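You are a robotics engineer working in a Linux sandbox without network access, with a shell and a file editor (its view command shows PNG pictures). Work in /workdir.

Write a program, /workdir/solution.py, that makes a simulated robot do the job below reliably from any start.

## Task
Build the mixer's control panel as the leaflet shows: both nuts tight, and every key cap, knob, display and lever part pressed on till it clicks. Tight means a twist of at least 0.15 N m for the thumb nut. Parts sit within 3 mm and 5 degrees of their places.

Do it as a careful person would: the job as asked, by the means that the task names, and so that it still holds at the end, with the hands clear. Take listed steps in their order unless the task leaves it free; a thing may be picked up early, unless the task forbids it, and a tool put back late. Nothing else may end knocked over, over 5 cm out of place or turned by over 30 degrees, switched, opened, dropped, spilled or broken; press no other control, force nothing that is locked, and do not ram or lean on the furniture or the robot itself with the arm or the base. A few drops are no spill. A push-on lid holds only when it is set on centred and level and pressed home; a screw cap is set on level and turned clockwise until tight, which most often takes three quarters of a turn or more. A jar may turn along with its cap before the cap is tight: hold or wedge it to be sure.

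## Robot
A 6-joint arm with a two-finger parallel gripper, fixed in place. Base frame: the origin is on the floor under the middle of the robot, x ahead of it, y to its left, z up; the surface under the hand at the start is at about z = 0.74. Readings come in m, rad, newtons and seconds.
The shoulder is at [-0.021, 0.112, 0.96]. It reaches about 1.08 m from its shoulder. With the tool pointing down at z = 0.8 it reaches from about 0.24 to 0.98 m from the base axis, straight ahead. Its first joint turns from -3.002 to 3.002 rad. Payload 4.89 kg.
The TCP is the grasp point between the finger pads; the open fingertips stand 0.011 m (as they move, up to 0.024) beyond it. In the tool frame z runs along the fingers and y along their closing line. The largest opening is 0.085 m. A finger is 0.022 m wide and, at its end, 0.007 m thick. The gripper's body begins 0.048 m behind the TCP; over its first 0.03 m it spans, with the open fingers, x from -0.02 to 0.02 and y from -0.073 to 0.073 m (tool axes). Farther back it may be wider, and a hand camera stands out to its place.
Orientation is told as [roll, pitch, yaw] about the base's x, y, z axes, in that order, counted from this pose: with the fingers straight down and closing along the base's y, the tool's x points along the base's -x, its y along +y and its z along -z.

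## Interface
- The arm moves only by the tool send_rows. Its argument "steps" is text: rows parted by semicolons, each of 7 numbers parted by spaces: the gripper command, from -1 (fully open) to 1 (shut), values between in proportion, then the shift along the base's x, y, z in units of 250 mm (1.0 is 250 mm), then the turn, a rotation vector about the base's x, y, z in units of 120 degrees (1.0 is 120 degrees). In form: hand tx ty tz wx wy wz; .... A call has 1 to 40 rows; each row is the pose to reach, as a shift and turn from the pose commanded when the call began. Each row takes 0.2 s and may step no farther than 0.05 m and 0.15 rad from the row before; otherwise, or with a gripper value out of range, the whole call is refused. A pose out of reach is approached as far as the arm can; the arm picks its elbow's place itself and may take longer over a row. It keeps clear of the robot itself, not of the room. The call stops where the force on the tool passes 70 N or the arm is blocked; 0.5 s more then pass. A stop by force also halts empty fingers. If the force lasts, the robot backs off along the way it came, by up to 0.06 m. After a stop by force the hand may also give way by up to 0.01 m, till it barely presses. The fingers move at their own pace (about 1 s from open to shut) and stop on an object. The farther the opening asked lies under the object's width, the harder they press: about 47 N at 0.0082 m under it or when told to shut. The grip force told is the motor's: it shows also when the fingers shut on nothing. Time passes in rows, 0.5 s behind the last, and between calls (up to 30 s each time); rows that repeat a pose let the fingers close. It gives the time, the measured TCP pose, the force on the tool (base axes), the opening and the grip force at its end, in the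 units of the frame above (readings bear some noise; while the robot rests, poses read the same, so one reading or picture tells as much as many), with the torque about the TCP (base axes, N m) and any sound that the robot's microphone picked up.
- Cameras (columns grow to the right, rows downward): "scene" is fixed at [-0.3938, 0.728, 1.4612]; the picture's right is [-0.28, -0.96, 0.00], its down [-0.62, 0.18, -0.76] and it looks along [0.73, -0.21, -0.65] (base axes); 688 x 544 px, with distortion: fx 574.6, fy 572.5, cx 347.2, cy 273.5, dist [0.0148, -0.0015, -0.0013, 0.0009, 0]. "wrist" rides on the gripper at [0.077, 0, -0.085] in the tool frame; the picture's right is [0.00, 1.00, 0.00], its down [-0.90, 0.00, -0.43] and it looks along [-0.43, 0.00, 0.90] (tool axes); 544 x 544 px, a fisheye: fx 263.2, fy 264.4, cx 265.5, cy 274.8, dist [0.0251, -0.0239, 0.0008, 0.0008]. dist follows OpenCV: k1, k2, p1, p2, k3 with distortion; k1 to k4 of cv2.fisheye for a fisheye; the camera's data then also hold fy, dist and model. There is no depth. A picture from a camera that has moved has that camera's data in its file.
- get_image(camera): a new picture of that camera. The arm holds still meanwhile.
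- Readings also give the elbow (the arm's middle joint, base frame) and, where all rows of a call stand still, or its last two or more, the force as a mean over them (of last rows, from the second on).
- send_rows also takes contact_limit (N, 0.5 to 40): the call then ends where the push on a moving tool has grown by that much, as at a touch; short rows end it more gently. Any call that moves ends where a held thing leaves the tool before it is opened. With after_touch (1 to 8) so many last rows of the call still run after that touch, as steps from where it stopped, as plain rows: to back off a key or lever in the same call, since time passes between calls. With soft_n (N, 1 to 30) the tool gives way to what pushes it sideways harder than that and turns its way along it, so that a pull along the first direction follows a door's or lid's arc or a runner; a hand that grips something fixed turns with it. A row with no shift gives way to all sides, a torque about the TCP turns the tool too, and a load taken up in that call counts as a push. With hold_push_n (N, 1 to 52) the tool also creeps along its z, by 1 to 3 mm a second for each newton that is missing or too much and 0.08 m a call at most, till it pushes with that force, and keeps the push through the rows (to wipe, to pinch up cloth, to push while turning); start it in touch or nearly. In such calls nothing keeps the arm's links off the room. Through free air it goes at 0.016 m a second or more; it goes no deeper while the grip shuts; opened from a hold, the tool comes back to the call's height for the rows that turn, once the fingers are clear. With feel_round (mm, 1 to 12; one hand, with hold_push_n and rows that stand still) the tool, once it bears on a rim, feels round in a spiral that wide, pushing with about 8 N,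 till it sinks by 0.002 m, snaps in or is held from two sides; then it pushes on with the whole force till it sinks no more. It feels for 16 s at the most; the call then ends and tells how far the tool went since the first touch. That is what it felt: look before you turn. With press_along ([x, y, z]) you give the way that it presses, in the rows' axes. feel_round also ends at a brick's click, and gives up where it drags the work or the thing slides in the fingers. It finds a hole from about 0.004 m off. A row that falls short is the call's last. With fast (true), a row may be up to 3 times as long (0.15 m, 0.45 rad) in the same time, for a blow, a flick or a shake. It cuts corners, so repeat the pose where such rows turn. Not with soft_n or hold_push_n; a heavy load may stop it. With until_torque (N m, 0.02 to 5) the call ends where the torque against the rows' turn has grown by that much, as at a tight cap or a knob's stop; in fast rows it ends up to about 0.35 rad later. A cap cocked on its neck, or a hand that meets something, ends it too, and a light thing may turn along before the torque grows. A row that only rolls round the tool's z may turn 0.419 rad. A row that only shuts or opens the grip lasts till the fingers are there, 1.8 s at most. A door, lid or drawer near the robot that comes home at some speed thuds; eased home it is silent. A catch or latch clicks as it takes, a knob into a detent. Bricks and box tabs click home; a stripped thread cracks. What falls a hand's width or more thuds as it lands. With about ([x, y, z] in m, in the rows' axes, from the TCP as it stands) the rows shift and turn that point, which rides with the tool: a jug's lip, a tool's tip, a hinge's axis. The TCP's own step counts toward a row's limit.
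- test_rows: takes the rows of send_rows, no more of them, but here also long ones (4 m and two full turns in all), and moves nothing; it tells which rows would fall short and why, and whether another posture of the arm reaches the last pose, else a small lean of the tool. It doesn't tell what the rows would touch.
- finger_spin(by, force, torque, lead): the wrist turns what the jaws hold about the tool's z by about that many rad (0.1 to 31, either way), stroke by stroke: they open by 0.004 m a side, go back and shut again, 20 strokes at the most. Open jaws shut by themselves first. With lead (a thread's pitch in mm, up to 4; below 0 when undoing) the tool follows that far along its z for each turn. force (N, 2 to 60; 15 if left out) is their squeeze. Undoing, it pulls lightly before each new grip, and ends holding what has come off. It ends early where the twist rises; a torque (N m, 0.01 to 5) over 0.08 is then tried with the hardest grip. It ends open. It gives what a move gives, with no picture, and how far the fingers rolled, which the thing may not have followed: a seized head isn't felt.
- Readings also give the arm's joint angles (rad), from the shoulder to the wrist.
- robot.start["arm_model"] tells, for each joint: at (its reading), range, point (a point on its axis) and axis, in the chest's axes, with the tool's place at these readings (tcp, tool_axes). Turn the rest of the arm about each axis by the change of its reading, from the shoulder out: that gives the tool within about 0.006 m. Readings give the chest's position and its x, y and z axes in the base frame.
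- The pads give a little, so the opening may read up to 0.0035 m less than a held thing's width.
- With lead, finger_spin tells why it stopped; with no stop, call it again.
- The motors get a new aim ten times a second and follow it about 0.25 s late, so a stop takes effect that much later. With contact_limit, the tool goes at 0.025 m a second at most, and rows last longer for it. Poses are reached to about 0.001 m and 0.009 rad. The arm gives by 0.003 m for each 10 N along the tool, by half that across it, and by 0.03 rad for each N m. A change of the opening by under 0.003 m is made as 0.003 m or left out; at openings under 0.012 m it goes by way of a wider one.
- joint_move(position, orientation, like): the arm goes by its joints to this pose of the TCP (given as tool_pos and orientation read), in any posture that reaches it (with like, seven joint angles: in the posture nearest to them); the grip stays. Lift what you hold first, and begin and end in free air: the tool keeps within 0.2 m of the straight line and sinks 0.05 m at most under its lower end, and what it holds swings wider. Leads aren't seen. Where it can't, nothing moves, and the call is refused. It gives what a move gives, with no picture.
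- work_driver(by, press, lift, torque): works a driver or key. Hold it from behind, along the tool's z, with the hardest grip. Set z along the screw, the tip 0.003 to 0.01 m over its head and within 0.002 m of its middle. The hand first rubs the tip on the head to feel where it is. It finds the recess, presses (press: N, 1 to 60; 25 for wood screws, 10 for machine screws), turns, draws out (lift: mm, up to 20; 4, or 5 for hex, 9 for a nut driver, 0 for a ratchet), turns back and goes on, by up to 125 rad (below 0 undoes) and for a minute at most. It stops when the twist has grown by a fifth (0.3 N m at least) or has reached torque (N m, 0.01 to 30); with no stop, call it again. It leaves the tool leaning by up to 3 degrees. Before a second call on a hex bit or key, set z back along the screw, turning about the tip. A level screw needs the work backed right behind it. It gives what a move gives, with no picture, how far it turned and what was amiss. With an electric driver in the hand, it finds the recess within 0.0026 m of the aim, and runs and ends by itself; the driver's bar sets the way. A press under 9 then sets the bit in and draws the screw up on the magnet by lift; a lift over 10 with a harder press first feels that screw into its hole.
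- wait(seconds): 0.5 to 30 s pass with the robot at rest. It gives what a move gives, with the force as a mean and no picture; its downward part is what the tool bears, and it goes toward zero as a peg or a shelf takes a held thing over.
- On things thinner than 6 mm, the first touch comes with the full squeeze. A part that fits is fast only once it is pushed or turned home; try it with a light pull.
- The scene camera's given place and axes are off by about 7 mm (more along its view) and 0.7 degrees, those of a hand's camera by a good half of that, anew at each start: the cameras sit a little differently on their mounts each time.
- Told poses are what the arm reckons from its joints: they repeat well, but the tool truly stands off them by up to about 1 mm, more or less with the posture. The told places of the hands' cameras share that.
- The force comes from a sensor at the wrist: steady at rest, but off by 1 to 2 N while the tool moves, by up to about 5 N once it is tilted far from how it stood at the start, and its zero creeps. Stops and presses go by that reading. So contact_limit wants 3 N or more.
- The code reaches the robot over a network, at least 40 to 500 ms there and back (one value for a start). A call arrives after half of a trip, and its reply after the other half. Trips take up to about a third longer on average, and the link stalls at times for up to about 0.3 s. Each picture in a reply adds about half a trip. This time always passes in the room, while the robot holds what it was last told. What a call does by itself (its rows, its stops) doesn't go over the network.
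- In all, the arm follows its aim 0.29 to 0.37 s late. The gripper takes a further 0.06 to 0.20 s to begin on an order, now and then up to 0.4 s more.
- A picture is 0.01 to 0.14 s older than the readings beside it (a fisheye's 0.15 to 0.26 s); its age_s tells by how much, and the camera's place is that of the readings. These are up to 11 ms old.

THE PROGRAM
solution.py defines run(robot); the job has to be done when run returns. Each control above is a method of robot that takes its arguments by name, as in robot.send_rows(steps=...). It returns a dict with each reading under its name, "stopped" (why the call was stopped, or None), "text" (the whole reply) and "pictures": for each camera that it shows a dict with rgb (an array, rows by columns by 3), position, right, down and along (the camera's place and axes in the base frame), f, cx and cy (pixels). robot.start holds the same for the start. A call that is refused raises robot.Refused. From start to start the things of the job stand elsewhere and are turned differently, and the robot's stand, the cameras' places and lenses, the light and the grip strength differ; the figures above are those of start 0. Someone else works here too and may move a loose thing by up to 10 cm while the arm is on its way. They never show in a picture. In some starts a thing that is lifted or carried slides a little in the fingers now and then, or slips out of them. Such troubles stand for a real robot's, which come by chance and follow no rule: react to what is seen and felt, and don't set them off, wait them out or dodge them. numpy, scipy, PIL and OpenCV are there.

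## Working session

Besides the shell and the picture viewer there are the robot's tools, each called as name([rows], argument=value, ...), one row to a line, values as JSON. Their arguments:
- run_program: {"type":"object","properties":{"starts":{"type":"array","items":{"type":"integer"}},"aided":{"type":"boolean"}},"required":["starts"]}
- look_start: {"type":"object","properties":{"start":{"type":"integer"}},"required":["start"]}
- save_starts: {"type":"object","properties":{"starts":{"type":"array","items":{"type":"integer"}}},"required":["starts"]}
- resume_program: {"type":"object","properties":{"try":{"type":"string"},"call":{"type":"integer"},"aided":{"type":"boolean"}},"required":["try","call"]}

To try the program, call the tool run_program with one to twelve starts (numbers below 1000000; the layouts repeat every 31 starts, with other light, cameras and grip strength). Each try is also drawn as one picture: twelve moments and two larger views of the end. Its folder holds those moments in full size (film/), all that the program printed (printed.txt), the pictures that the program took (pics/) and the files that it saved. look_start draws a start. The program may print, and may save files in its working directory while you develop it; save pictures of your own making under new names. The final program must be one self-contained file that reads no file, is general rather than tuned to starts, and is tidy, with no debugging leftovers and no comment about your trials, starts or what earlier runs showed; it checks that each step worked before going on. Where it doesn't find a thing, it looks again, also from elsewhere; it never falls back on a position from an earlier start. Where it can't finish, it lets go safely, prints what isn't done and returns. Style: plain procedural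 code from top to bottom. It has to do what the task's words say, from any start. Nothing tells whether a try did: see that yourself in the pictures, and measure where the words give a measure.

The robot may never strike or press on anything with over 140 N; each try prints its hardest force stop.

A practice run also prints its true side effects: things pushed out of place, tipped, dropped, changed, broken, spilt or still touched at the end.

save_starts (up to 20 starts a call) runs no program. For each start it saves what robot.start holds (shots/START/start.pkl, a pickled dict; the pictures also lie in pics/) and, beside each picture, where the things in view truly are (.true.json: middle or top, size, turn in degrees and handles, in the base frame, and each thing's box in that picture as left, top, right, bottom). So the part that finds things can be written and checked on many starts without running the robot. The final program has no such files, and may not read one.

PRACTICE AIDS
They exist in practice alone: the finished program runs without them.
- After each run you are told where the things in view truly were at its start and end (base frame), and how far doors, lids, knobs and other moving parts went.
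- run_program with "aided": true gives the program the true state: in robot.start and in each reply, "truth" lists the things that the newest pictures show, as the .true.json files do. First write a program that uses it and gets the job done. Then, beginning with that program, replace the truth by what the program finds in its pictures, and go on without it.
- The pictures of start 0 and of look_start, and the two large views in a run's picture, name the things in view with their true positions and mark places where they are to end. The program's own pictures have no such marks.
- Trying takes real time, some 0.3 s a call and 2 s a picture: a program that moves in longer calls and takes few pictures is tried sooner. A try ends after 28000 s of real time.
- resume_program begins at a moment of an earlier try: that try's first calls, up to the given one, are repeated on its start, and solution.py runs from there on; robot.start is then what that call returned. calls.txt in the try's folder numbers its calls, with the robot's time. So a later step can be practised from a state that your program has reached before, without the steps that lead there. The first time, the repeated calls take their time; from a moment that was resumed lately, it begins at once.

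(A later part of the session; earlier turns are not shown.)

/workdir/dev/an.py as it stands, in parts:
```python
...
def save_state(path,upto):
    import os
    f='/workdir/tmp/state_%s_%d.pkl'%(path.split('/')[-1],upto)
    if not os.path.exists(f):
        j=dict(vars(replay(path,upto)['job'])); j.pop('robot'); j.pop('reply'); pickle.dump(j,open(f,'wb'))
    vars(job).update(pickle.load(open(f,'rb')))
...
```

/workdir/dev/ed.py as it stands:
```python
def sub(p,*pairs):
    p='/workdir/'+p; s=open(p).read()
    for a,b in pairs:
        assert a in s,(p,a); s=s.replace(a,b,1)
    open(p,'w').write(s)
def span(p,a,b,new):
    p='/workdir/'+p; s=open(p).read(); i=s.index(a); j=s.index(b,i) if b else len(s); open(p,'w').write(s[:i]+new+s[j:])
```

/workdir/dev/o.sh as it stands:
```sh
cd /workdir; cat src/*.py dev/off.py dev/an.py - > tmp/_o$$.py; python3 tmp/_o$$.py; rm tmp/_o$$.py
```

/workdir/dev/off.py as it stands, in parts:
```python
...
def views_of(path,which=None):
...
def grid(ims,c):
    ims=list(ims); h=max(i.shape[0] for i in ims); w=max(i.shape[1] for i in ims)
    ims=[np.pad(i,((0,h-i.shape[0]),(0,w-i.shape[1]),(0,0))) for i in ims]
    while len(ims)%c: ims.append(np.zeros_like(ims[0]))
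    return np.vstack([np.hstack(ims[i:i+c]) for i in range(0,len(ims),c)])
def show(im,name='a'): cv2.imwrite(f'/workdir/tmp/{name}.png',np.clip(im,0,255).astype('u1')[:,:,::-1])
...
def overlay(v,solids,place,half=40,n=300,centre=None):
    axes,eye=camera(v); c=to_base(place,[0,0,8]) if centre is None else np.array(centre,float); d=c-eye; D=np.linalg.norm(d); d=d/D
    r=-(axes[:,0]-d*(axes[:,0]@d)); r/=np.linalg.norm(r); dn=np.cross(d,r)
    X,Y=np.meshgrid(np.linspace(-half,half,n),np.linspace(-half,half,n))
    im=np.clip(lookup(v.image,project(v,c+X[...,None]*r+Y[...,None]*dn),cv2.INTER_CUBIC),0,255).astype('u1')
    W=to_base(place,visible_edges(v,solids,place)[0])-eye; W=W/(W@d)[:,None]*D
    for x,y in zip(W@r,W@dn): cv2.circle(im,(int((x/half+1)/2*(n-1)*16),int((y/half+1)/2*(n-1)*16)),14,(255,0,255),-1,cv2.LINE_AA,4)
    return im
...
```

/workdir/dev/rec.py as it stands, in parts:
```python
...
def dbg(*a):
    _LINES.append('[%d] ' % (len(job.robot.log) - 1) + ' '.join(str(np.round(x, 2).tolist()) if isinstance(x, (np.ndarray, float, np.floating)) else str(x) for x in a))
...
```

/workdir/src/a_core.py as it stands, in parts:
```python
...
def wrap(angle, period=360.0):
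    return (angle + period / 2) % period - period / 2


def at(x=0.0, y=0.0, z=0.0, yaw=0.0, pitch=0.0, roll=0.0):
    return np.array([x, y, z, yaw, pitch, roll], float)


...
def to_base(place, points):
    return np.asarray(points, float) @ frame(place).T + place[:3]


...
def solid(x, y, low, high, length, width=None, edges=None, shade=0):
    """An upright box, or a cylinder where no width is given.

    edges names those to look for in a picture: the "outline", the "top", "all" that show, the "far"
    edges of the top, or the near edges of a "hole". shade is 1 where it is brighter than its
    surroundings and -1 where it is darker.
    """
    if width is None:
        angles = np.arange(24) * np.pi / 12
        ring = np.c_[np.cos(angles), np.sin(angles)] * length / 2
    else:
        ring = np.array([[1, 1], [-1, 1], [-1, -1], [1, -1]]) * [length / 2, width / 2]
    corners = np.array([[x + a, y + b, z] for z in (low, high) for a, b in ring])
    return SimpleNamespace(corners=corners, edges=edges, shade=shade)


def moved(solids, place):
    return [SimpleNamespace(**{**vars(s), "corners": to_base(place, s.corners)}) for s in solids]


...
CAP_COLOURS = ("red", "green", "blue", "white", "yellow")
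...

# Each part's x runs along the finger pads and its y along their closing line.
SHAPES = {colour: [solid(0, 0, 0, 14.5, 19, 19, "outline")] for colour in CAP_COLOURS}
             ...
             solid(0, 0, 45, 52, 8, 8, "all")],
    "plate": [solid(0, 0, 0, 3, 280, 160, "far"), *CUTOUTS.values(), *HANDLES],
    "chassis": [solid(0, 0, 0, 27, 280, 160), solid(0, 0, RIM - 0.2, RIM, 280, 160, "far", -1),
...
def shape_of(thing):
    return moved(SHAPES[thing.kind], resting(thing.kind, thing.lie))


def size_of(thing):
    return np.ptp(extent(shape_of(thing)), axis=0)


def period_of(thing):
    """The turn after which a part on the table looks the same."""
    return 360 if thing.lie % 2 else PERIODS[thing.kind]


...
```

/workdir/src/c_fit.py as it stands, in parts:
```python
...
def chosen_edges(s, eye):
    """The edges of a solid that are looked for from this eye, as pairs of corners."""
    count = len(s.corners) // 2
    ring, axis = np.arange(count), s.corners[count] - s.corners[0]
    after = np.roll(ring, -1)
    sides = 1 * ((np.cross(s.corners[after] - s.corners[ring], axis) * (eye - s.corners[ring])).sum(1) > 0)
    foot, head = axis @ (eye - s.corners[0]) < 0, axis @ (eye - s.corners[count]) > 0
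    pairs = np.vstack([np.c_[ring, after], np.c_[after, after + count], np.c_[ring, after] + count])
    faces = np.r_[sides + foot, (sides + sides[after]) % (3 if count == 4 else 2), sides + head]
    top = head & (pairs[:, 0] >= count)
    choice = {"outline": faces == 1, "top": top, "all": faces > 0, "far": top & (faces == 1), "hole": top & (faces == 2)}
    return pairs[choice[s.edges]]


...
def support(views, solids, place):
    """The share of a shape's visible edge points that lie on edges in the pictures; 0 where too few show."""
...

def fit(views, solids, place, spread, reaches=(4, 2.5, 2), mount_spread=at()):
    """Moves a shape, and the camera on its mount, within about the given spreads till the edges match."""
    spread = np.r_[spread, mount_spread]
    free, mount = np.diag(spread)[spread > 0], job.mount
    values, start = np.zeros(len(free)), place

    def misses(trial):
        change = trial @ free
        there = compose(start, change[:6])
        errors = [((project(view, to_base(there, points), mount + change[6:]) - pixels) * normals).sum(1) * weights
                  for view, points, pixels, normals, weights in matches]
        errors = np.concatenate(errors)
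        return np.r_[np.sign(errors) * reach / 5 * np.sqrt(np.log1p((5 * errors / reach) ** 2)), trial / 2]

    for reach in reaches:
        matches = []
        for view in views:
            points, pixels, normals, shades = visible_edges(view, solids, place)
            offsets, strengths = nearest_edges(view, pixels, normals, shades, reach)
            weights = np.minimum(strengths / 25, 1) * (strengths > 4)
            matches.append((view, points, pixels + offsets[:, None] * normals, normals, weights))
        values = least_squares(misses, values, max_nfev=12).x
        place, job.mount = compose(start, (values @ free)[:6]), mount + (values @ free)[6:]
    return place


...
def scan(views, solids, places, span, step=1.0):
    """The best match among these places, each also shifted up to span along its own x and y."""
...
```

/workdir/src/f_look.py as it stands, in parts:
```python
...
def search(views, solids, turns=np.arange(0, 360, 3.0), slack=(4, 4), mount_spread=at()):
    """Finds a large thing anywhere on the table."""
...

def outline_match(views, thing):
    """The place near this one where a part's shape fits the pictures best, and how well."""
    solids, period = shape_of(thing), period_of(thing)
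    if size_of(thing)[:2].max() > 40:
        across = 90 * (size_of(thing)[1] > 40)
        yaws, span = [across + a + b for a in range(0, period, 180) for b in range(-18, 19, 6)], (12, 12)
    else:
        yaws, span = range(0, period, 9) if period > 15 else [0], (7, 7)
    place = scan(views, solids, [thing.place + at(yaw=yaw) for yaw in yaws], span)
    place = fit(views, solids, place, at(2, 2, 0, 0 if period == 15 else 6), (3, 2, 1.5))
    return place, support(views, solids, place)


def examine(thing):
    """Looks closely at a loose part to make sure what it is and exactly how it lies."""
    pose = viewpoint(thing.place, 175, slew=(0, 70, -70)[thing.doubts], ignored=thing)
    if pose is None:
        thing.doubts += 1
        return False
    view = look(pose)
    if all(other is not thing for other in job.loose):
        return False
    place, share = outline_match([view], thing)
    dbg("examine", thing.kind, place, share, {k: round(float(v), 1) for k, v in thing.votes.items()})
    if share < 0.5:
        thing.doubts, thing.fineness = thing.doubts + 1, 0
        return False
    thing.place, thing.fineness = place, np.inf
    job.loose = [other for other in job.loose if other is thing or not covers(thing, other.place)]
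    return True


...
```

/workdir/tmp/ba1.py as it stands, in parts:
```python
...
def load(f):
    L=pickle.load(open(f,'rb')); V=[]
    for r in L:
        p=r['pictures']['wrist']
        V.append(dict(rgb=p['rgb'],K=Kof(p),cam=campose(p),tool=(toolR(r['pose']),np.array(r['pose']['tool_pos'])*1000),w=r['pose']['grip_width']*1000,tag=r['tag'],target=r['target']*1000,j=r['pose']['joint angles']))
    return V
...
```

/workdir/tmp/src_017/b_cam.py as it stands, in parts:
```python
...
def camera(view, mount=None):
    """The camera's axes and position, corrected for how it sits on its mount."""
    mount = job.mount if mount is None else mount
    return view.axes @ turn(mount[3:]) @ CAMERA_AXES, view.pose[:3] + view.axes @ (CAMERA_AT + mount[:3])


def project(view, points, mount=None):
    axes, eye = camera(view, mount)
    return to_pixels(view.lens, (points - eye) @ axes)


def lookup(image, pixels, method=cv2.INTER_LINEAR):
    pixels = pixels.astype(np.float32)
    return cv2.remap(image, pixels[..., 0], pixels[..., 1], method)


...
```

run_program(starts=[0,3,4,49])

```text
start 0: the program ran to its end; ended at 1397 s after 655 calls; force stops 0; side effects: none; picture: runs/018_start0/film.png
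truly, at the start (base frame, m): panel chassis middle [0.362, 0.57, 0.764], turned -40.0 degrees; face plate middle [0.269, 0.949, 0.756], turned -117.0 degrees; thumb nut middle [0.541, 0.6, 0.748], turned -76.0 degrees; thumb nut middle [0.524, 0.655, 0.748], turned -71.0 degrees; red key cap middle [0.056, 0.633, 0.747], turned 42.0 degrees; red key cap middle [0.27, 0.447, 0.747], turned 120.0 degrees; red key cap middle [0.151, 0.635, 0.747], turned 89.0 degrees; red key cap middle [0.112, 0.79, 0.747], turned 123.0 degrees; green key cap middle [0.414, 0.281, 0.747], turned -167.0 degrees; green key cap middle [0.673, 0.455, 0.747], turned 90.0 degrees; green key cap middle [0.512, 0.379, 0.747], turned 119.0 degrees; green key cap middle [0.567, 0.515, 0.747], turned 45.0 degrees; white key cap middle [0.631, 0.403, 0.747], turned 46.0 degrees; yellow key cap middle [0.457, 0.249, 0.747], turned -142.0 degrees; blue key cap middle [0.656, 0.248, 0.747], turned -125.0 degrees; audio knob middle [0.46, 0.41, 0.749], turned 94.0 degrees
truly, at the end (base frame, m): panel chassis middle [0.362, 0.57, 0.764], turned -40.0 degrees; face plate middle [0.269, 0.949, 0.756], turned -117.0 degrees; thumb nut middle [0.596, 0.594, 0.748], turned 54.0 degrees; thumb nut middle [0.524, 0.655, 0.748], turned -71.0 degrees; red key cap middle [0.056, 0.633, 0.747], turned 42.0 degrees; red key cap middle [0.244, 0.508, 0.747], turned -110.0 degrees; red key cap middle [0.151, 0.635, 0.747], turned 89.0 degrees; red key cap middle [0.112, 0.79, 0.747], turned 123.0 degrees; green key cap middle [0.414, 0.281, 0.747], turned -167.0 degrees; green key cap middle [0.673, 0.455, 0.747], turned 90.0 degrees; green key cap middle [0.512, 0.379, 0.747], turned 119.0 degrees; green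 key cap middle [0.567, 0.515, 0.747], turned 45.0 degrees; white key cap middle [0.63, 0.459, 0.747], turned 34.0 degrees; yellow key cap middle [0.457, 0.249, 0.747], turned -142.0 degrees; blue key cap middle [0.656, 0.248, 0.747], turned -125.0 degrees; audio knob middle [0.507, 0.431, 0.749], turned 125.0 degrees
white the grasp missed
Stopped: done 0
calls 656 real s 1415 in calls 1352

start 3: the program ran to its end; ended at 1498 s after 714 calls; force stops 0; side effects: none; picture: runs/018_start3/film.png
truly, at the start (base frame, m): panel chassis middle [0.479, 0.522, 0.764], turned 36.0 degrees; face plate middle [0.347, 0.955, 0.756], turned -152.0 degrees; thumb nut middle [0.439, 0.724, 0.748], turned 154.0 degrees; thumb nut middle [0.739, 0.362, 0.748], turned -176.0 degrees; red key cap middle [0.335, 0.727, 0.747], turned -32.0 degrees; red key cap middle [0.107, 0.727, 0.747], turned -109.0 degrees; red key cap middle [0.513, 0.764, 0.747], turned 119.0 degrees; red key cap middle [0.254, 0.757, 0.747], turned 106.0 degrees; green key cap middle [0.689, 0.604, 0.747], turned -144.0 degrees; green key cap middle [0.732, 0.3, 0.747], turned 108.0 degrees; green key cap middle [0.938, 0.374, 0.747], turned 174.0 degrees; green key cap middle [0.763, 0.585, 0.747], turned 117.0 degrees; white key cap middle [0.799, 0.535, 0.747], turned -80.0 degrees; yellow key cap middle [0.652, 0.448, 0.747], turned 135.0 degrees; blue key cap middle [0.67, 0.528, 0.747], turned 92.0 degrees; audio knob middle [0.349, 0.638, 0.749], turned -79.0 degrees
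truly, at the end (base frame, m): panel chassis middle [0.479, 0.522, 0.764], turned 36.0 degrees; face plate middle [0.347, 0.955, 0.756], turned -152.0 degrees; thumb nut middle [0.439, 0.724, 0.748], turned 154.0 degrees; red key cap middle [0.335, 0.727, 0.747], turned -32.0 degrees; red key cap middle [0.193, 0.748, 0.747], turned 110.0 degrees; red key cap middle [0.513, 0.764, 0.747], turned 119.0 degrees; red key cap middle [0.254, 0.757, 0.747], turned 106.0 degrees; green key cap middle [0.774, 0.255, 0.747], turned 106.0 degrees; green key cap middle [0.938, 0.374, 0.747], turned 174.0 degrees; white key cap middle [0.721, 0.516, 0.747], turned -112.0 degrees; yellow key cap middle [0.652, 0.448, 0.747], turned 135.0 degrees; blue key cap middle [0.67, 0.528, 0.747], turned 92.0 degrees; audio knob middle [0.378, 0.6, 0.749], turned 156.0 degrees; audio knob middle [0.582, 0.676, 0.749], turned -157.0 degrees; panel display middle [0.799, 0.183, 0.747], turned -136.0 degrees; lever stem middle [0.538, 0.715, 0.767], turned 146.0 degrees
Stopped: done 0
calls 715 real s 1525 in calls 1461

start 4: the program ran to its end; ended at 1560 s after 738 calls; force stops 0; side effects: none; picture: runs/018_start4/film.png
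truly, at the start (base frame, m): panel chassis middle [0.389, 0.573, 0.764], turned -45.0 degrees; face plate middle [0.218, 0.871, 0.756], turned -40.0 degrees; thumb nut middle [0.471, 0.725, 0.748], turned -51.0 degrees; thumb nut middle [0.641, 0.434, 0.748], turned -136.0 degrees; red key cap middle [0.107, 0.67, 0.747], turned -137.0 degrees; red key cap middle [0.122, 0.76, 0.747], turned -161.0 degrees; red key cap middle [0.177, 0.704, 0.747], turned 173.0 degrees; red key cap middle [0.187, 0.612, 0.747], turned -63.0 degrees; green key cap middle [0.482, 0.288, 0.747], turned 119.0 degrees; green key cap middle [0.522, 0.426, 0.747], turned 120.0 degrees; green key cap middle [0.428, 0.346, 0.747], turned -37.0 degrees; green key cap middle [0.269, 0.53, 0.747], turned -59.0 degrees; white key cap middle [0.236, 0.475, 0.747], turned -11.0 degrees; yellow key cap middle [0.575, 0.237, 0.747], turned 65.0 degrees; blue key cap middle [0.528, 0.643, 0.747], turned -121.0 degrees; audio knob middle [0.348, 0.419, 0.749], turned 68.0 degrees
truly, at the end (base frame, m): panel chassis middle [0.389, 0.573, 0.764], turned -45.0 degrees; face plate middle [0.218, 0.871, 0.756], turned -40.0 degrees; thumb nut middle [0.471, 0.725, 0.748], turned -51.0 degrees; thumb nut middle [0.64, 0.392, 0.748], turned -167.0 degrees; red key cap middle [0.107, 0.67, 0.747], turned -137.0 degrees; red key cap middle [0.122, 0.76, 0.747], turned -161.0 degrees; red key cap middle [0.177, 0.704, 0.747], turned 173.0 degrees; red key cap middle [0.168, 0.611, 0.747], turned -99.0 degrees; green key cap middle [0.482, 0.288, 0.747], turned 119.0 degrees; green key cap middle [0.522, 0.426, 0.747], turned 120.0 degrees; green key cap middle [0.428, 0.346, 0.747], turned -37.0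 degrees; green key cap middle [0.269, 0.53, 0.747], turned -59.0 degrees; white key cap middle [0.219, 0.557, 0.747], turned 74.0 degrees; yellow key cap middle [0.575, 0.237, 0.747], turned 65.0 degrees; blue key cap middle [0.528, 0.643, 0.747], turned -121.0 degrees; audio knob middle [0.329, 0.468, 0.749], turned 123.0 degrees
Stopped: done 0
calls 739 real s 1591 in calls 1525

start 49: the program ran to its end; ended at 1570 s after 745 calls; force stops 0; side effects: none; picture: runs/018_start49/film.png
truly, at the start (base frame, m): panel chassis middle [0.495, 0.608, 0.764], turned -45.0 degrees; face plate middle [0.299, 0.951, 0.756], turned -36.0 degrees; thumb nut middle [0.674, 0.521, 0.748], turned 153.0 degrees; thumb nut middle [0.387, 0.449, 0.748], turned -140.0 degrees; red key cap middle [0.541, 0.839, 0.747], turned -2.0 degrees; red key cap middle [0.21, 0.84, 0.747], turned 57.0 degrees; red key cap middle [0.191, 0.653, 0.747], turned 13.0 degrees; red key cap middle [0.287, 0.638, 0.747], turned -134.0 degrees; green key cap middle [0.566, 0.403, 0.747], turned -175.0 degrees; green key cap middle [0.836, 0.489, 0.747], turned -133.0 degrees; green key cap middle [0.42, 0.47, 0.747], turned 133.0 degrees; green key cap middle [0.592, 0.239, 0.747], turned -67.0 degrees; white key cap middle [0.648, 0.434, 0.747], turned 103.0 degrees; yellow key cap middle [0.611, 0.352, 0.747], turned -131.0 degrees; blue key cap middle [0.712, 0.378, 0.747], turned -50.0 degrees; audio knob middle [0.681, 0.587, 0.749], turned 141.0 degrees
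truly, at the end (base frame, m): panel chassis middle [0.495, 0.608, 0.764], turned -45.0 degrees; face plate middle [0.299, 0.951, 0.756], turned -36.0 degrees; thumb nut middle [0.674, 0.521, 0.748], turned 153.0 degrees; thumb nut middle [0.407, 0.514, 0.748], turned -115.0 degrees; red key cap middle [0.541, 0.839, 0.747], turned -2.0 degrees; red key cap middle [0.21, 0.84, 0.747], turned 57.0 degrees; red key cap middle [0.24, 0.718, 0.747], turned -164.0 degrees; red key cap middle [0.287, 0.638, 0.747], turned -134.0 degrees; green key cap middle [0.566, 0.403, 0.747], turned -175.0 degrees; green key cap middle [0.836, 0.489, 0.747], turned -133.0 degrees; green key cap middle [0.42, 0.47, 0.747], turned 133.0 degrees; green key cap middle [0.592, 0.239, 0.747], turned -67.0 degrees; white key cap middle [0.611, 0.462, 0.747], turned 160.0 degrees; yellow key cap middle [0.611, 0.352, 0.747], turned -131.0 degrees; blue key cap middle [0.712, 0.378, 0.747], turned -50.0 degrees; audio knob middle [0.681, 0.587, 0.749], turned 141.0 degrees
Stopped: done 0
calls 746 real s 1589 in calls 1522
```

```bash
cd /workdir; for r in runs/018*; do echo $r; grep -E "took|TROUBLE|LOST" $r/dbg.txt | awk '{if($2=="took") printf "%s:%s ", $3,$NF; else print}'; echo; done; grep "put down" runs/018_start4/dbg.txt | sed 's/\[[-0-9., ]*\] \[/[/' | head -40
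cat > tmp/t_gal.py <<'E'
import re,os
def gallery_of(p):
    f='/workdir/tmp/gal_'+p.split('/')[-1]+'.pkl'
    if not os.path.exists(f):
        txt=open(p+'/dbg.txt').read(); G=[]
        c0=int(re.search(r'\[(\d+)\] calibrated',txt)[1]); save_state(p,c0+1); keep=dict(vars(job))
        M=[(int(m[1]),m[2],int(m[3]),int(m[4]),np.array(eval(m[5]))) for m in re.finditer(r'\[(\d+)\] GAL (\w+) (\d) (\d) (\[.*\])',txt)]
        V={v.call:v for v in views_of(p,[m[0] for m in M])}
        for c,kind,lie,k,pl in M:
            if not G or k<=G[-1].last: G.append(SimpleNamespace(kind=kind,lie=lie,place=pl,views={}))
            v=V[c]; v.told=None; v.image=v.image.astype('u1'); G[-1].views[k]=v; G[-1].last=k
        keep.pop('robot',None); keep.pop('reply',None)
        pickle.dump((keep,G),open(f,'wb'))
    keep,G=pickle.load(open(f,'rb')); vars(job).update(keep)
    for g in G:
        for v in g.views.values(): v.image=v.image.astype('f4')
    return G
E
(cat tmp/t_gal.py; cat <<'E'
G=gallery_of('runs/018_start4'); ims=[]
for g in G:
    if g.lie in (1,2) and g.kind in('knob','nut','red','white'):
        ims+=[overlay(g.views[k],[],g.place,24,190) if k in g.views else np.zeros((190,190,3),'u1') for k in range(6)]
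show(grid(ims,6))
E
) | dev/o.sh
```

```text
runs/018_start0
knob:18.5 knob:18.8 knob:18.8 knob:18.5 nut:21.3 nut:19.9 nut:20.4 nut:19.9 red:19.9 red:19.9 red:19.9 red:19.9 display:72.0 display:72.0 display:72.0 display:72.0 grip:58.0 grip:58.0 grip:58.0 grip:58.0 white:0.0 [592] TROUBLE the grasp missed
stem:17.9 stem:17.9 
runs/018_start3
knob:18.4 knob:18.7 knob:17.6 knob:18.4 nut:20.9 nut:20.2 nut:20.2 nut:20.2 red:20.2 red:20.2 red:20.2 red:20.2 display:72.0 display:72.0 display:72.0 display:72.0 grip:58.3 grip:58.0 grip:58.0 grip:58.0 white:20.2 white:20.2 white:20.2 white:20.2 stem:18.0 
runs/018_start4
knob:18.8 knob:18.0 knob:18.8 knob:18.4 nut:21.6 nut:20.0 nut:20.4 nut:20.0 red:20.0 red:20.0 red:20.0 red:20.0 display:72.0 display:72.0 display:72.0 display:72.0 grip:58.0 grip:58.0 grip:58.0 grip:58.0 white:20.0 white:20.0 white:20.0 white:20.0 stem:18.0 stem:18.0 
runs/018_start49
knob:18.7 knob:18.5 knob:17.5 knob:18.5 nut:19.9 nut:19.9 nut:19.9 nut:19.9 red:19.9 red:19.9 red:19.9 red:19.9 display:72.0 display:72.0 display:72.0 display:72.0 grip:58.3 grip:58.1 grip:58.1 grip:58.1 white:19.9 white:19.9 white:19.9 white:19.9 stem:18.0 stem:18.0 
[51] put down knob 3 [-0.04, 0.08, 0.3, 0.21, 0.1, 0.13]
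[74] put down knob 2 [0.33, 0.95, 1.55, 0.36, 0.11, 0.54]
[97] put down knob 1 [0.13, 0.58, 2.01, 0.13, 0.1, 0.17]
[120] put down knob 0 [-0.27, 0.25, 3.34, 0.26, -0.29, 0.08]
[157] put down nut 3 [0.16, 0.49, -0.1, 0.43, -0.3, 0.3]
[180] put down nut 2 [-0.48, -0.11, 2.36, 0.15, 0.11, -0.19]
[203] put down nut 1 [0.14, -0.07, 1.29, -0.09, -0.12, -0.23]
[227] put down nut 0 [-0.22, -0.19, 1.46, 0.16, -0.0, -0.09]
[266] put down red 3 [-0.22, -0.08, 0.37, -0.0, -0.19, 0.13]
[289] put down red 2 [-0.02, -0.12, 1.62, 0.05, -0.19, 0.09]
[312] put down red 1 [-0.3, -0.53, 2.38, 0.05, -0.01, 0.09]
[335] put down red 0 [-0.12, -0.32, 1.41, -0.07, -0.01, 0.09]
[375] put down display 3 [-0.41, -0.27, 2.75, 0.15, -0.12, -0.09]
[399] put down display 2 [-0.29, -0.18, 1.01, 0.01, 0.23, 0.0]
[423] put down display 1 [-0.22, -0.41, 0.81, -0.1, -0.23, 0.0]
[447] put down display 0 [0.31, 0.42, 1.31, 0.15, 0.23, 0.04]
[484] put down grip 3 [0.52, -0.01, 1.22, -0.12, 0.1, 0.0]
[508] put down grip 2 [0.1, 0.02, 2.45, 0.14, -0.13, 0.09]
[531] put down grip 1 [-0.66, -0.04, 3.21, -0.15, -0.13, 0.09]
[554] put down grip 0 [-0.29, -0.07, 1.77, -0.02, 0.22, -0.13]
[592] put down white 3 [-0.05, 0.28, 1.17, 0.14, 0.04, -0.26]
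[615] put down white 2 [-0.27, 0.75, 1.74, -0.01, -0.07, -0.0]
[638] put down white 1 [0.4, 0.49, -0.31, -0.2, 0.23, 0.0]
[661] put down white 0 [0.07, 0.8, 1.26, -0.04, -0.0, 0.09]
[699] put down stem 1 [0.42, -0.19, 0.1, 0.27, 0.11, 0.0]
[723] put down stem 0 [-0.34, 0.38, 2.86, -0.23, 0.22, -0.09]
```

View /workdir/tmp/a.png

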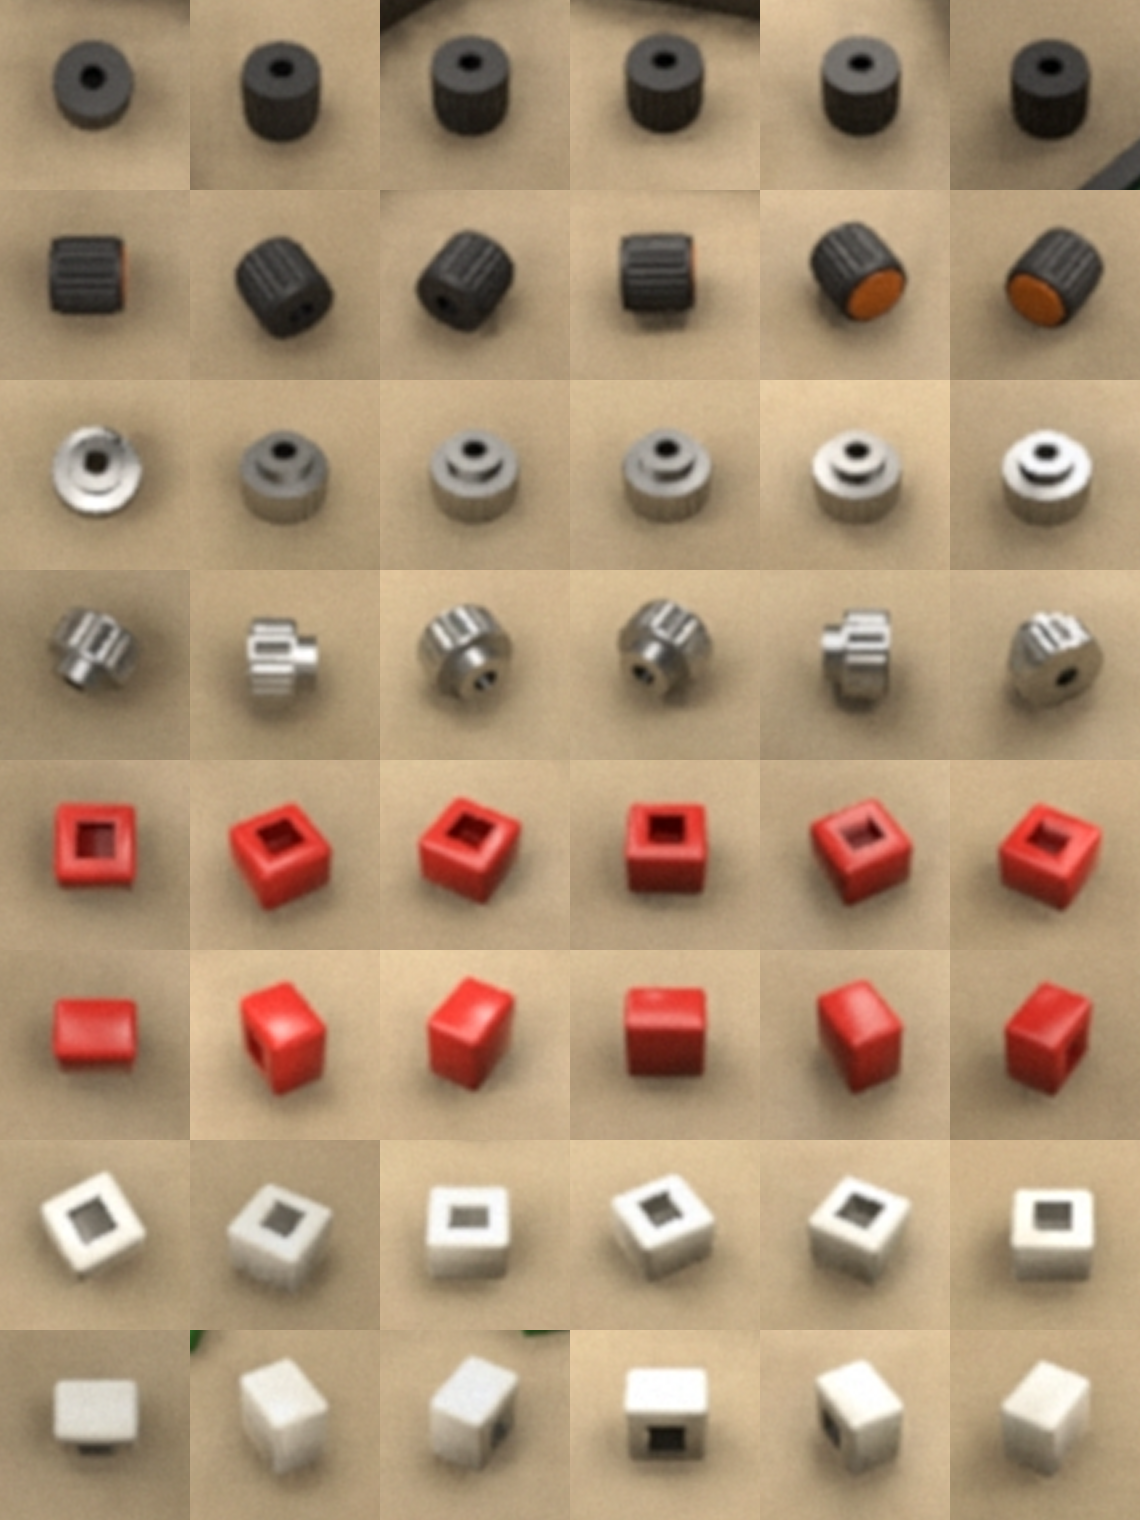

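```bash
cd /workdir; (cat tmp/t_gal.py; cat <<'E'
G=gallery_of('runs/018_start4'); ims=[]
for g in G:
    if (g.lie in (1,2) and g.kind in('display','grip')) or (g.kind=='stem' and g is not G[-3]):
        ims+=[overlay(g.views[k],[],g.place,42,200) if k in g.views else np.zeros((200,200,3),'u1') for k in range(6)]
show(grid(ims,6))
E
) | dev/o.sh
```

```text
(no output)
```

View /workdir/tmp/a.png

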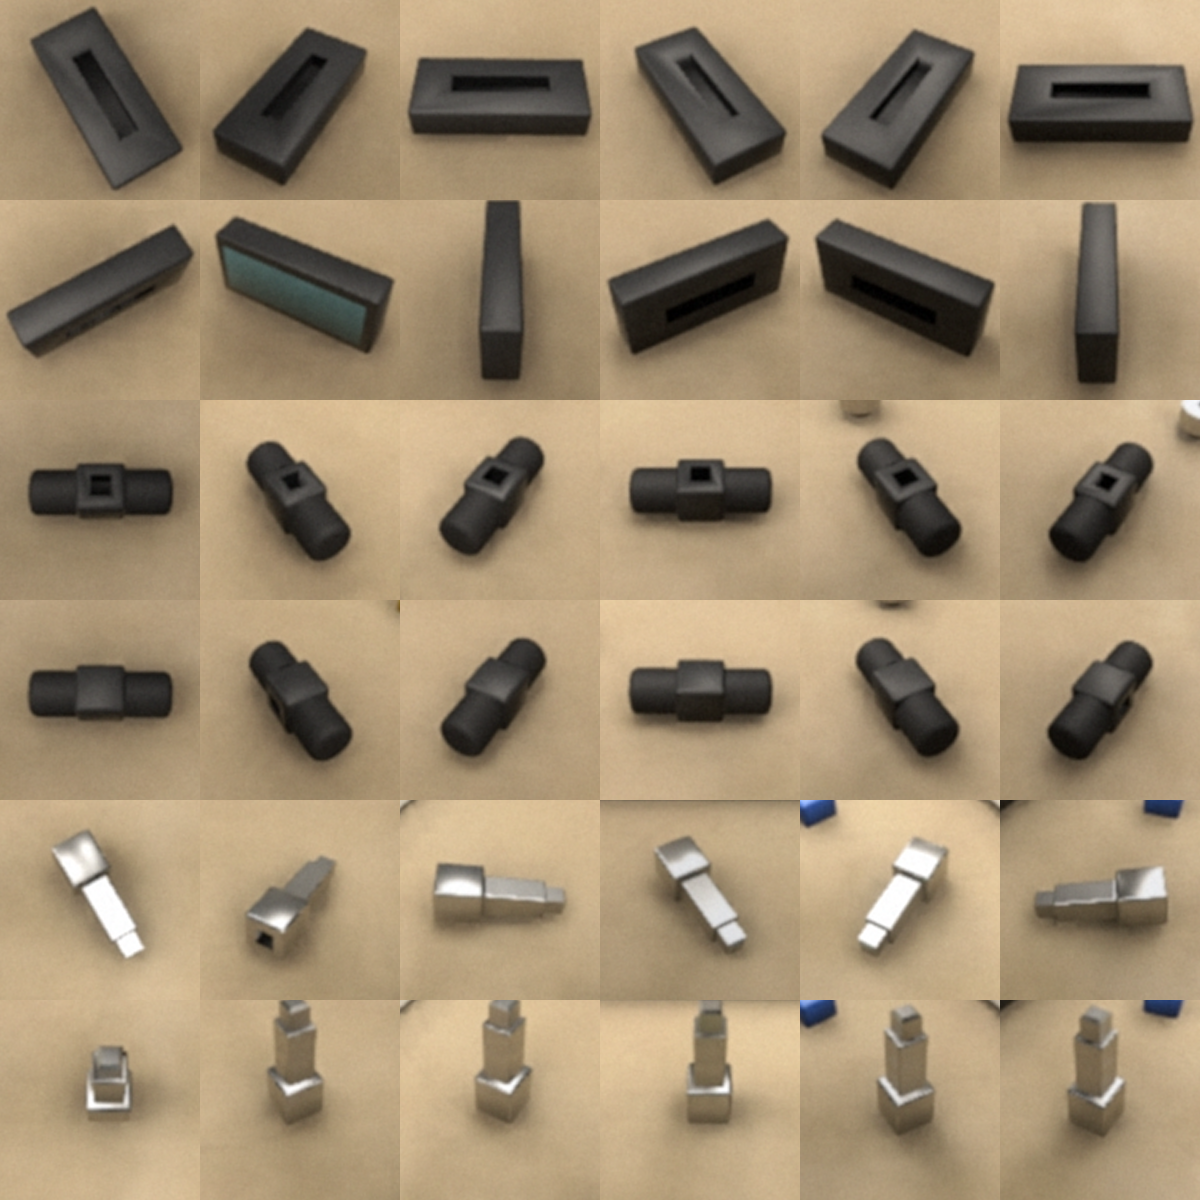

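```bash
cd /workdir; python3 - <<'E'
exec(open('/workdir/dev/ed.py').read())
span('src/a_core.py',"# Each part's x runs",'    "plate": [','''
def socket(length, width=None):
    """The dark mouth in a part's foot."""
    return solid(0, 0, 0, -0.1, length, width, "mark", -1)


# Each part's x runs along the finger pads and its y along their closing line.
SHAPES = {colour: [solid(0, 0, 0, 14.5, 19, 19, "outline"), socket(9.5, 9.5)] for colour in CAP_COLOURS}
SHAPES |= {
    "nut": [solid(0, 0, 4, 16.3, 21.8, None, "all"), solid(0, 0, 0, 4, 13, None, "all"), socket(6.5),
            solid(0, 0, 16.2, 16.3, 6.5, None, "mark", -1)],
    "knob": [solid(0, 0, 0, 18, 18.8, None, "outline", -1), solid(0, 0, 18, 18.3, 15.2, None, "mark", 1), socket(6)],
    "display": [solid(0, 0, 0, 15.3, 71.3, 30.8, "outline", -1), solid(0, 0, 15.3, 15.5, 63.3, 23.2, "mark", 1),
                socket(39, 7)],
    "grip": [solid(0, 0, 0, 20, 19.5, 19, "outline", -1), socket(8.5, 8.5),
             *moved([solid(0, 0, -28.5, 28.5, 17.2, None, "outline", -1)], at(z=10.4, pitch=90))],
    "stem": [solid(0, 0, 0, 20, 17.6, 17.6, "all"), solid(0, 0, 20, 45, 11.6, 11.6, "all"),
             solid(0, 0, 45, 52, 8, 8, "all"), socket(8.5, 8.5)],
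''')
sub('src/a_core.py',('''edges of the top, or the near edges of a "hole". shade is 1 where it is brighter than its
    surroundings and -1 where it is darker.''','''edges of the top, the near edges of a "hole", or the rim of a flat "mark". shade is 1 where it is
    brighter than its surroundings and -1 where it is darker.'''))
sub('src/c_fit.py',('''    choice = {"outline": faces == 1, "top": top, "all": faces > 0, "far": top & (faces == 1), "hole": top & (faces == 2)}
''','''    choice = {"outline": faces == 1, "all": faces > 0, "top": top, "mark": top,
              "far": top & (faces == 1), "hole": top & (faces == 2)}
'''),
('def fit(views','''def evidence(views, mark, place):
    """How clearly a mark stands out from the face round it: from -1 (absent) over 0 (unseen) to 1."""
    foot, rim = np.split(to_base(place, mark.corners), 2)
    middle, normal = rim.mean(0), (rim - foot)[0] / np.linalg.norm((rim - foot)[0])
    rim = np.linspace(rim, np.roll(rim, 1, 0), 4, endpoint=False).reshape(-1, 3)
    outward = (rim - middle) / np.linalg.norm(rim - middle, axis=1, keepdims=True)
    points = np.stack([(rim + middle) / 2, rim + 2 * outward * (1 if mark.shade < 0 else 0.6)])
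    total, weight = 0, 0.1
    for view in views:
        ray, pixels = camera(view)[1] - middle, project(view, points)
        facing = max(normal @ ray / np.linalg.norm(ray) - 0.15, 0) * lookup(view.clear, pixels, cv2.INTER_NEAREST).mean()
        inner, outer = np.median(np.log(lookup(view.image, pixels).mean(2) + 8), axis=1)
        total, weight = total + facing * np.clip(mark.shade * (inner - outer) / 0.15 - 1, -1, 1), weight + facing
    return total / weight


def fit(views'''))
span('src/f_look.py','def outline_match','def examine','''def outline_match(views, thing, span):
    """The place near this one where a part's shape fits the pictures best."""
    solids, period = shape_of(thing), period_of(thing)
    yaws = range(0, period, 6 if size_of(thing)[:2].max() > 40 else 9) if period > 15 else [0]
    return scan(views, solids, [thing.place + at(yaw=yaw) for yaw in yaws], (span, span))


def readings(views, thing, kind, lie, span):
    """The ways in which a part of this kind and lie may explain the pictures, each with its score."""
    part = SimpleNamespace(kind=kind, lie=lie, place=thing.place)
    solids, rough = shape_of(part), outline_match(views, part, span)
    for yaw in (0, 180)[:1 + lie % 2]:
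        place = fit(views, solids, rough + at(yaw=yaw), at(2, 2, 0, 6 * (period_of(part) > 15)), (3, 2, 1.5))
        marks = [evidence(views, s, place) for s in solids if s.edges == "mark"]
        share = support(views, [s for s in solids if s.edges != "mark"], place)
        yield SimpleNamespace(kind=kind, lie=lie, place=place, share=share, marks=marks, score=share + 0.2 * sum(marks))


''')
E
(cat tmp/t_gal.py; cat <<'E'
rng=np.random.default_rng(0)
for p in sorted(glob.glob('runs/018*'))[2:3]:
  for g in gallery_of(p):
    V=[g.views[k] for k in (1,2,4,5) if k in g.views]; t0=time.time()
    th=SimpleNamespace(place=g.place+at(*rng.uniform(-4,4,2),0,rng.uniform(0,360)))
    R=[r for lie in (0,1,2) for r in readings(V,th,g.kind,lie,12)]
    print(g.kind,g.lie,len(V),' | '.join('%d %4d s%.2f %s'%(r.lie,wrap(r.place[3]-g.place[3]),r.share,np.round(r.marks,1).tolist()) for r in sorted(R,key=lambda r:-r.score)),'%.1f'%(time.time()-t0))
E
) | dev/o.sh
```

```text
knob 0 4 0   14 s0.97 [1.0, 0.0] | 2   14 s0.97 [0.0, -0.9] | 1  145 s0.51 [-0.8, -0.8] | 1  -31 s0.47 [-0.8, -0.8] 1.3
knob 3 4 1 -179 s0.85 [0.2, 0.9] | 1    0 s0.88 [-0.9, -0.8] | 2  -31 s0.40 [0.0, -0.7] | 0  -31 s0.37 [-0.8, 0.0] 1.2
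knob 2 4 2 -164 s0.83 [0.0, 1.0] | 0 -164 s0.65 [-1.0, 0.0] | 1   99 s0.51 [-0.8, -0.5] | 1  -81 s0.46 [-0.8, -0.7] 1.2
knob 1 4 1    1 s0.88 [-0.9, 0.7] | 1 -178 s0.88 [-0.9, -0.8] | 0    0 s0.52 [-1.0, 0.0] | 2    0 s0.40 [0.0, -0.8] 1.1
knob 0 4 0  -97 s1.00 [1.0, 0.0] | 2  -97 s1.00 [0.0, -0.9] | 1   17 s0.53 [-0.8, -0.8] | 1 -163 s0.52 [-0.8, -0.8] 1.1
nut 0 4 0 -165 s0.85 [0.0, 1.0] | 2 -165 s0.43 [1.0, 0.0] | 1 -165 s0.55 [-0.4, -0.8] | 1   17 s0.41 [-0.7, -0.6] 1.4
nut 3 4 1 -178 s0.67 [0.7, 0.0] | 1   -1 s0.49 [-0.0, 0.8] | 2   10 s0.58 [-1.0, 0.0] | 0   10 s0.55 [0.0, -1.0] 1.4
nut 2 4 2 -127 s0.86 [1.0, 0.0] | 0 -127 s0.42 [0.0, 1.0] | 1 -142 s0.45 [0.9, -0.5] | 1   41 s0.39 [-0.5, 0.9] 1.4
nut 1 4 1    0 s0.67 [0.8, 0.8] | 1 -179 s0.53 [0.8, 0.8] | 2   -1 s0.63 [-0.0, 0.0] | 0   -1 s0.54 [0.0, -0.0] 1.3
nut 0 4 0 -125 s0.79 [0.0, 1.0] | 2 -125 s0.44 [1.0, 0.0] | 1    1 s0.55 [-0.4, -0.8] | 1  179 s0.35 [-0.8, -0.5] 1.4
red 0 4 0   89 s0.82 [0.0] | 2   89 s0.80 [-0.9] | 1   88 s0.59 [-0.8] | 1  -89 s0.53 [-0.8] 1.0
red 3 4 1 -177 s0.72 [0.8] | 1    2 s0.73 [-0.4] | 0 -169 s0.57 [0.0] | 2 -177 s0.57 [-0.9] 1.1
red 2 4 2    0 s0.68 [1.0] | 0    0 s0.80 [0.0] | 1  -88 s0.52 [-0.8] | 1   90 s0.51 [-0.8] 1.1
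red 1 4 1   -3 s0.61 [0.7] | 1  176 s0.61 [-0.1] | 0  112 s0.56 [0.0] | 2 -157 s0.56 [-1.0] 1.0
red 0 4 0  179 s0.81 [0.0] | 2  179 s0.78 [-0.8] | 1   92 s0.55 [-0.5] | 1  -90 s0.54 [-0.7] 1.0
display 0 4 0    0 s0.95 [1.0, 0.0] | 2  -90 s0.96 [0.0, -0.7] | 1  -89 s0.38 [-0.7, -0.4] | 1   90 s0.39 [-0.8, -0.7] 2.2
display 3 4 1  179 s0.67 [-0.8, 0.8] | 1    0 s0.67 [-0.8, -0.7] | 2    0 s0.37 [0.0, -0.5] | 0   90 s0.36 [-0.7, 0.0] 2.2
display 2 4 2  179 s0.94 [0.0, 1.0] | 0   89 s0.90 [-0.9, 0.0] | 1    3 s0.37 [-0.8, 0.9] | 1 -176 s0.38 [-0.9, -0.7] 2.2
display 1 4 1    0 s0.62 [-0.4, 0.8] | 2  179 s0.41 [0.0, 0.3] | 1  179 s0.62 [-0.8, -0.5] | 0  -90 s0.33 [-0.3, 0.0] 2.2
display 0 4 0  179 s0.93 [1.0, 0.0] | 2   89 s0.96 [0.0, -0.9] | 1   90 s0.47 [0.6, -0.9] | 1  -89 s0.45 [0.4, -0.8] 2.5
grip 0 4 0 -178 s0.62 [0.0] | 1  -88 s0.55 [-0.2] | 1   91 s0.52 [-0.4] | 2   92 s0.52 [-1.0] 2.1
grip 3 4 0  -88 s0.60 [0.0] | 1 -178 s0.51 [-0.3] | 1    1 s0.48 [-0.4] | 2    0 s0.51 [-1.0] 2.1
grip 2 4 2 -179 s0.53 [1.0] | 0  -89 s0.57 [0.0] | 1 -179 s0.41 [-0.1] | 1    0 s0.42 [-0.3] 2.1
grip 1 4 0   88 s0.58 [0.0] | 1    0 s0.38 [0.7] | 1 -179 s0.40 [-0.1] | 2   -1 s0.52 [-1.0] 2.2
grip 0 4 0  179 s0.60 [0.0] | 1  -89 s0.41 [-0.1] | 1   90 s0.40 [-0.1] | 2  -90 s0.55 [-1.0] 2.4
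white 0 4 0   -1 s0.75 [0.0] | 2   -2 s0.74 [-0.9] | 1  -92 s0.55 [-0.7] | 1   87 s0.55 [-0.8] 1.0
white 3 4 1 -179 s0.75 [0.8] | 0  -88 s0.62 [0.0] | 1    0 s0.76 [-0.7] | 2  -88 s0.60 [-1.0] 1.0
white 2 4 2    1 s0.86 [1.0] | 0    1 s0.89 [0.0] | 1  -88 s0.66 [-0.8] | 1   92 s0.62 [-0.8] 1.0
white 1 4 1   -5 s0.62 [0.7] | 0  -90 s0.60 [0.0] | 1  177 s0.70 [-0.5] | 2  -90 s0.58 [-1.0] 1.0
white 0 4 0  -92 s0.76 [0.0] | 2  -93 s0.71 [-0.9] | 1    0 s0.63 [-0.7] | 1 -179 s0.62 [-0.7] 1.0
stem 1 4 1   -1 s0.61 [0.7] | 0   88 s0.40 [0.0] | 1 -179 s0.48 [-0.7] | 2   86 s0.37 [-0.9] 1.7
stem 1 4 1    1 s0.60 [0.8] | 0    1 s0.37 [0.0] | 1 -176 s0.44 [-0.8] | 2   23 s0.27 [-0.9] 1.7
stem 0 4 0   -2 s0.64 [0.0] | 1    3 s0.36 [0.5] | 2   -9 s0.38 [-0.5] | 1 -177 s0.31 [-0.8] 1.7
```

```bash
cd /workdir; (cat tmp/t_gal.py; cat <<'E'
ims=[]
for g in gallery_of('runs/018_start4'):
    if (g.kind,g.lie) in [('grip',1),('grip',2),('display',1),('red',1),('knob',1),('nut',1)]:
        V=[g.views[k] for k in (1,2,3,4,5) if k in g.views]
        r=max(readings(V,g,g.kind,g.lie,4),key=lambda r:r.score)
        ims+=[overlay(v,shape_of(r),r.place,40 if g.kind in('grip','display') else 20,250) for v in V]
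show(grid(ims,5))
E
) | dev/o.sh
```

```text
(no output)
```

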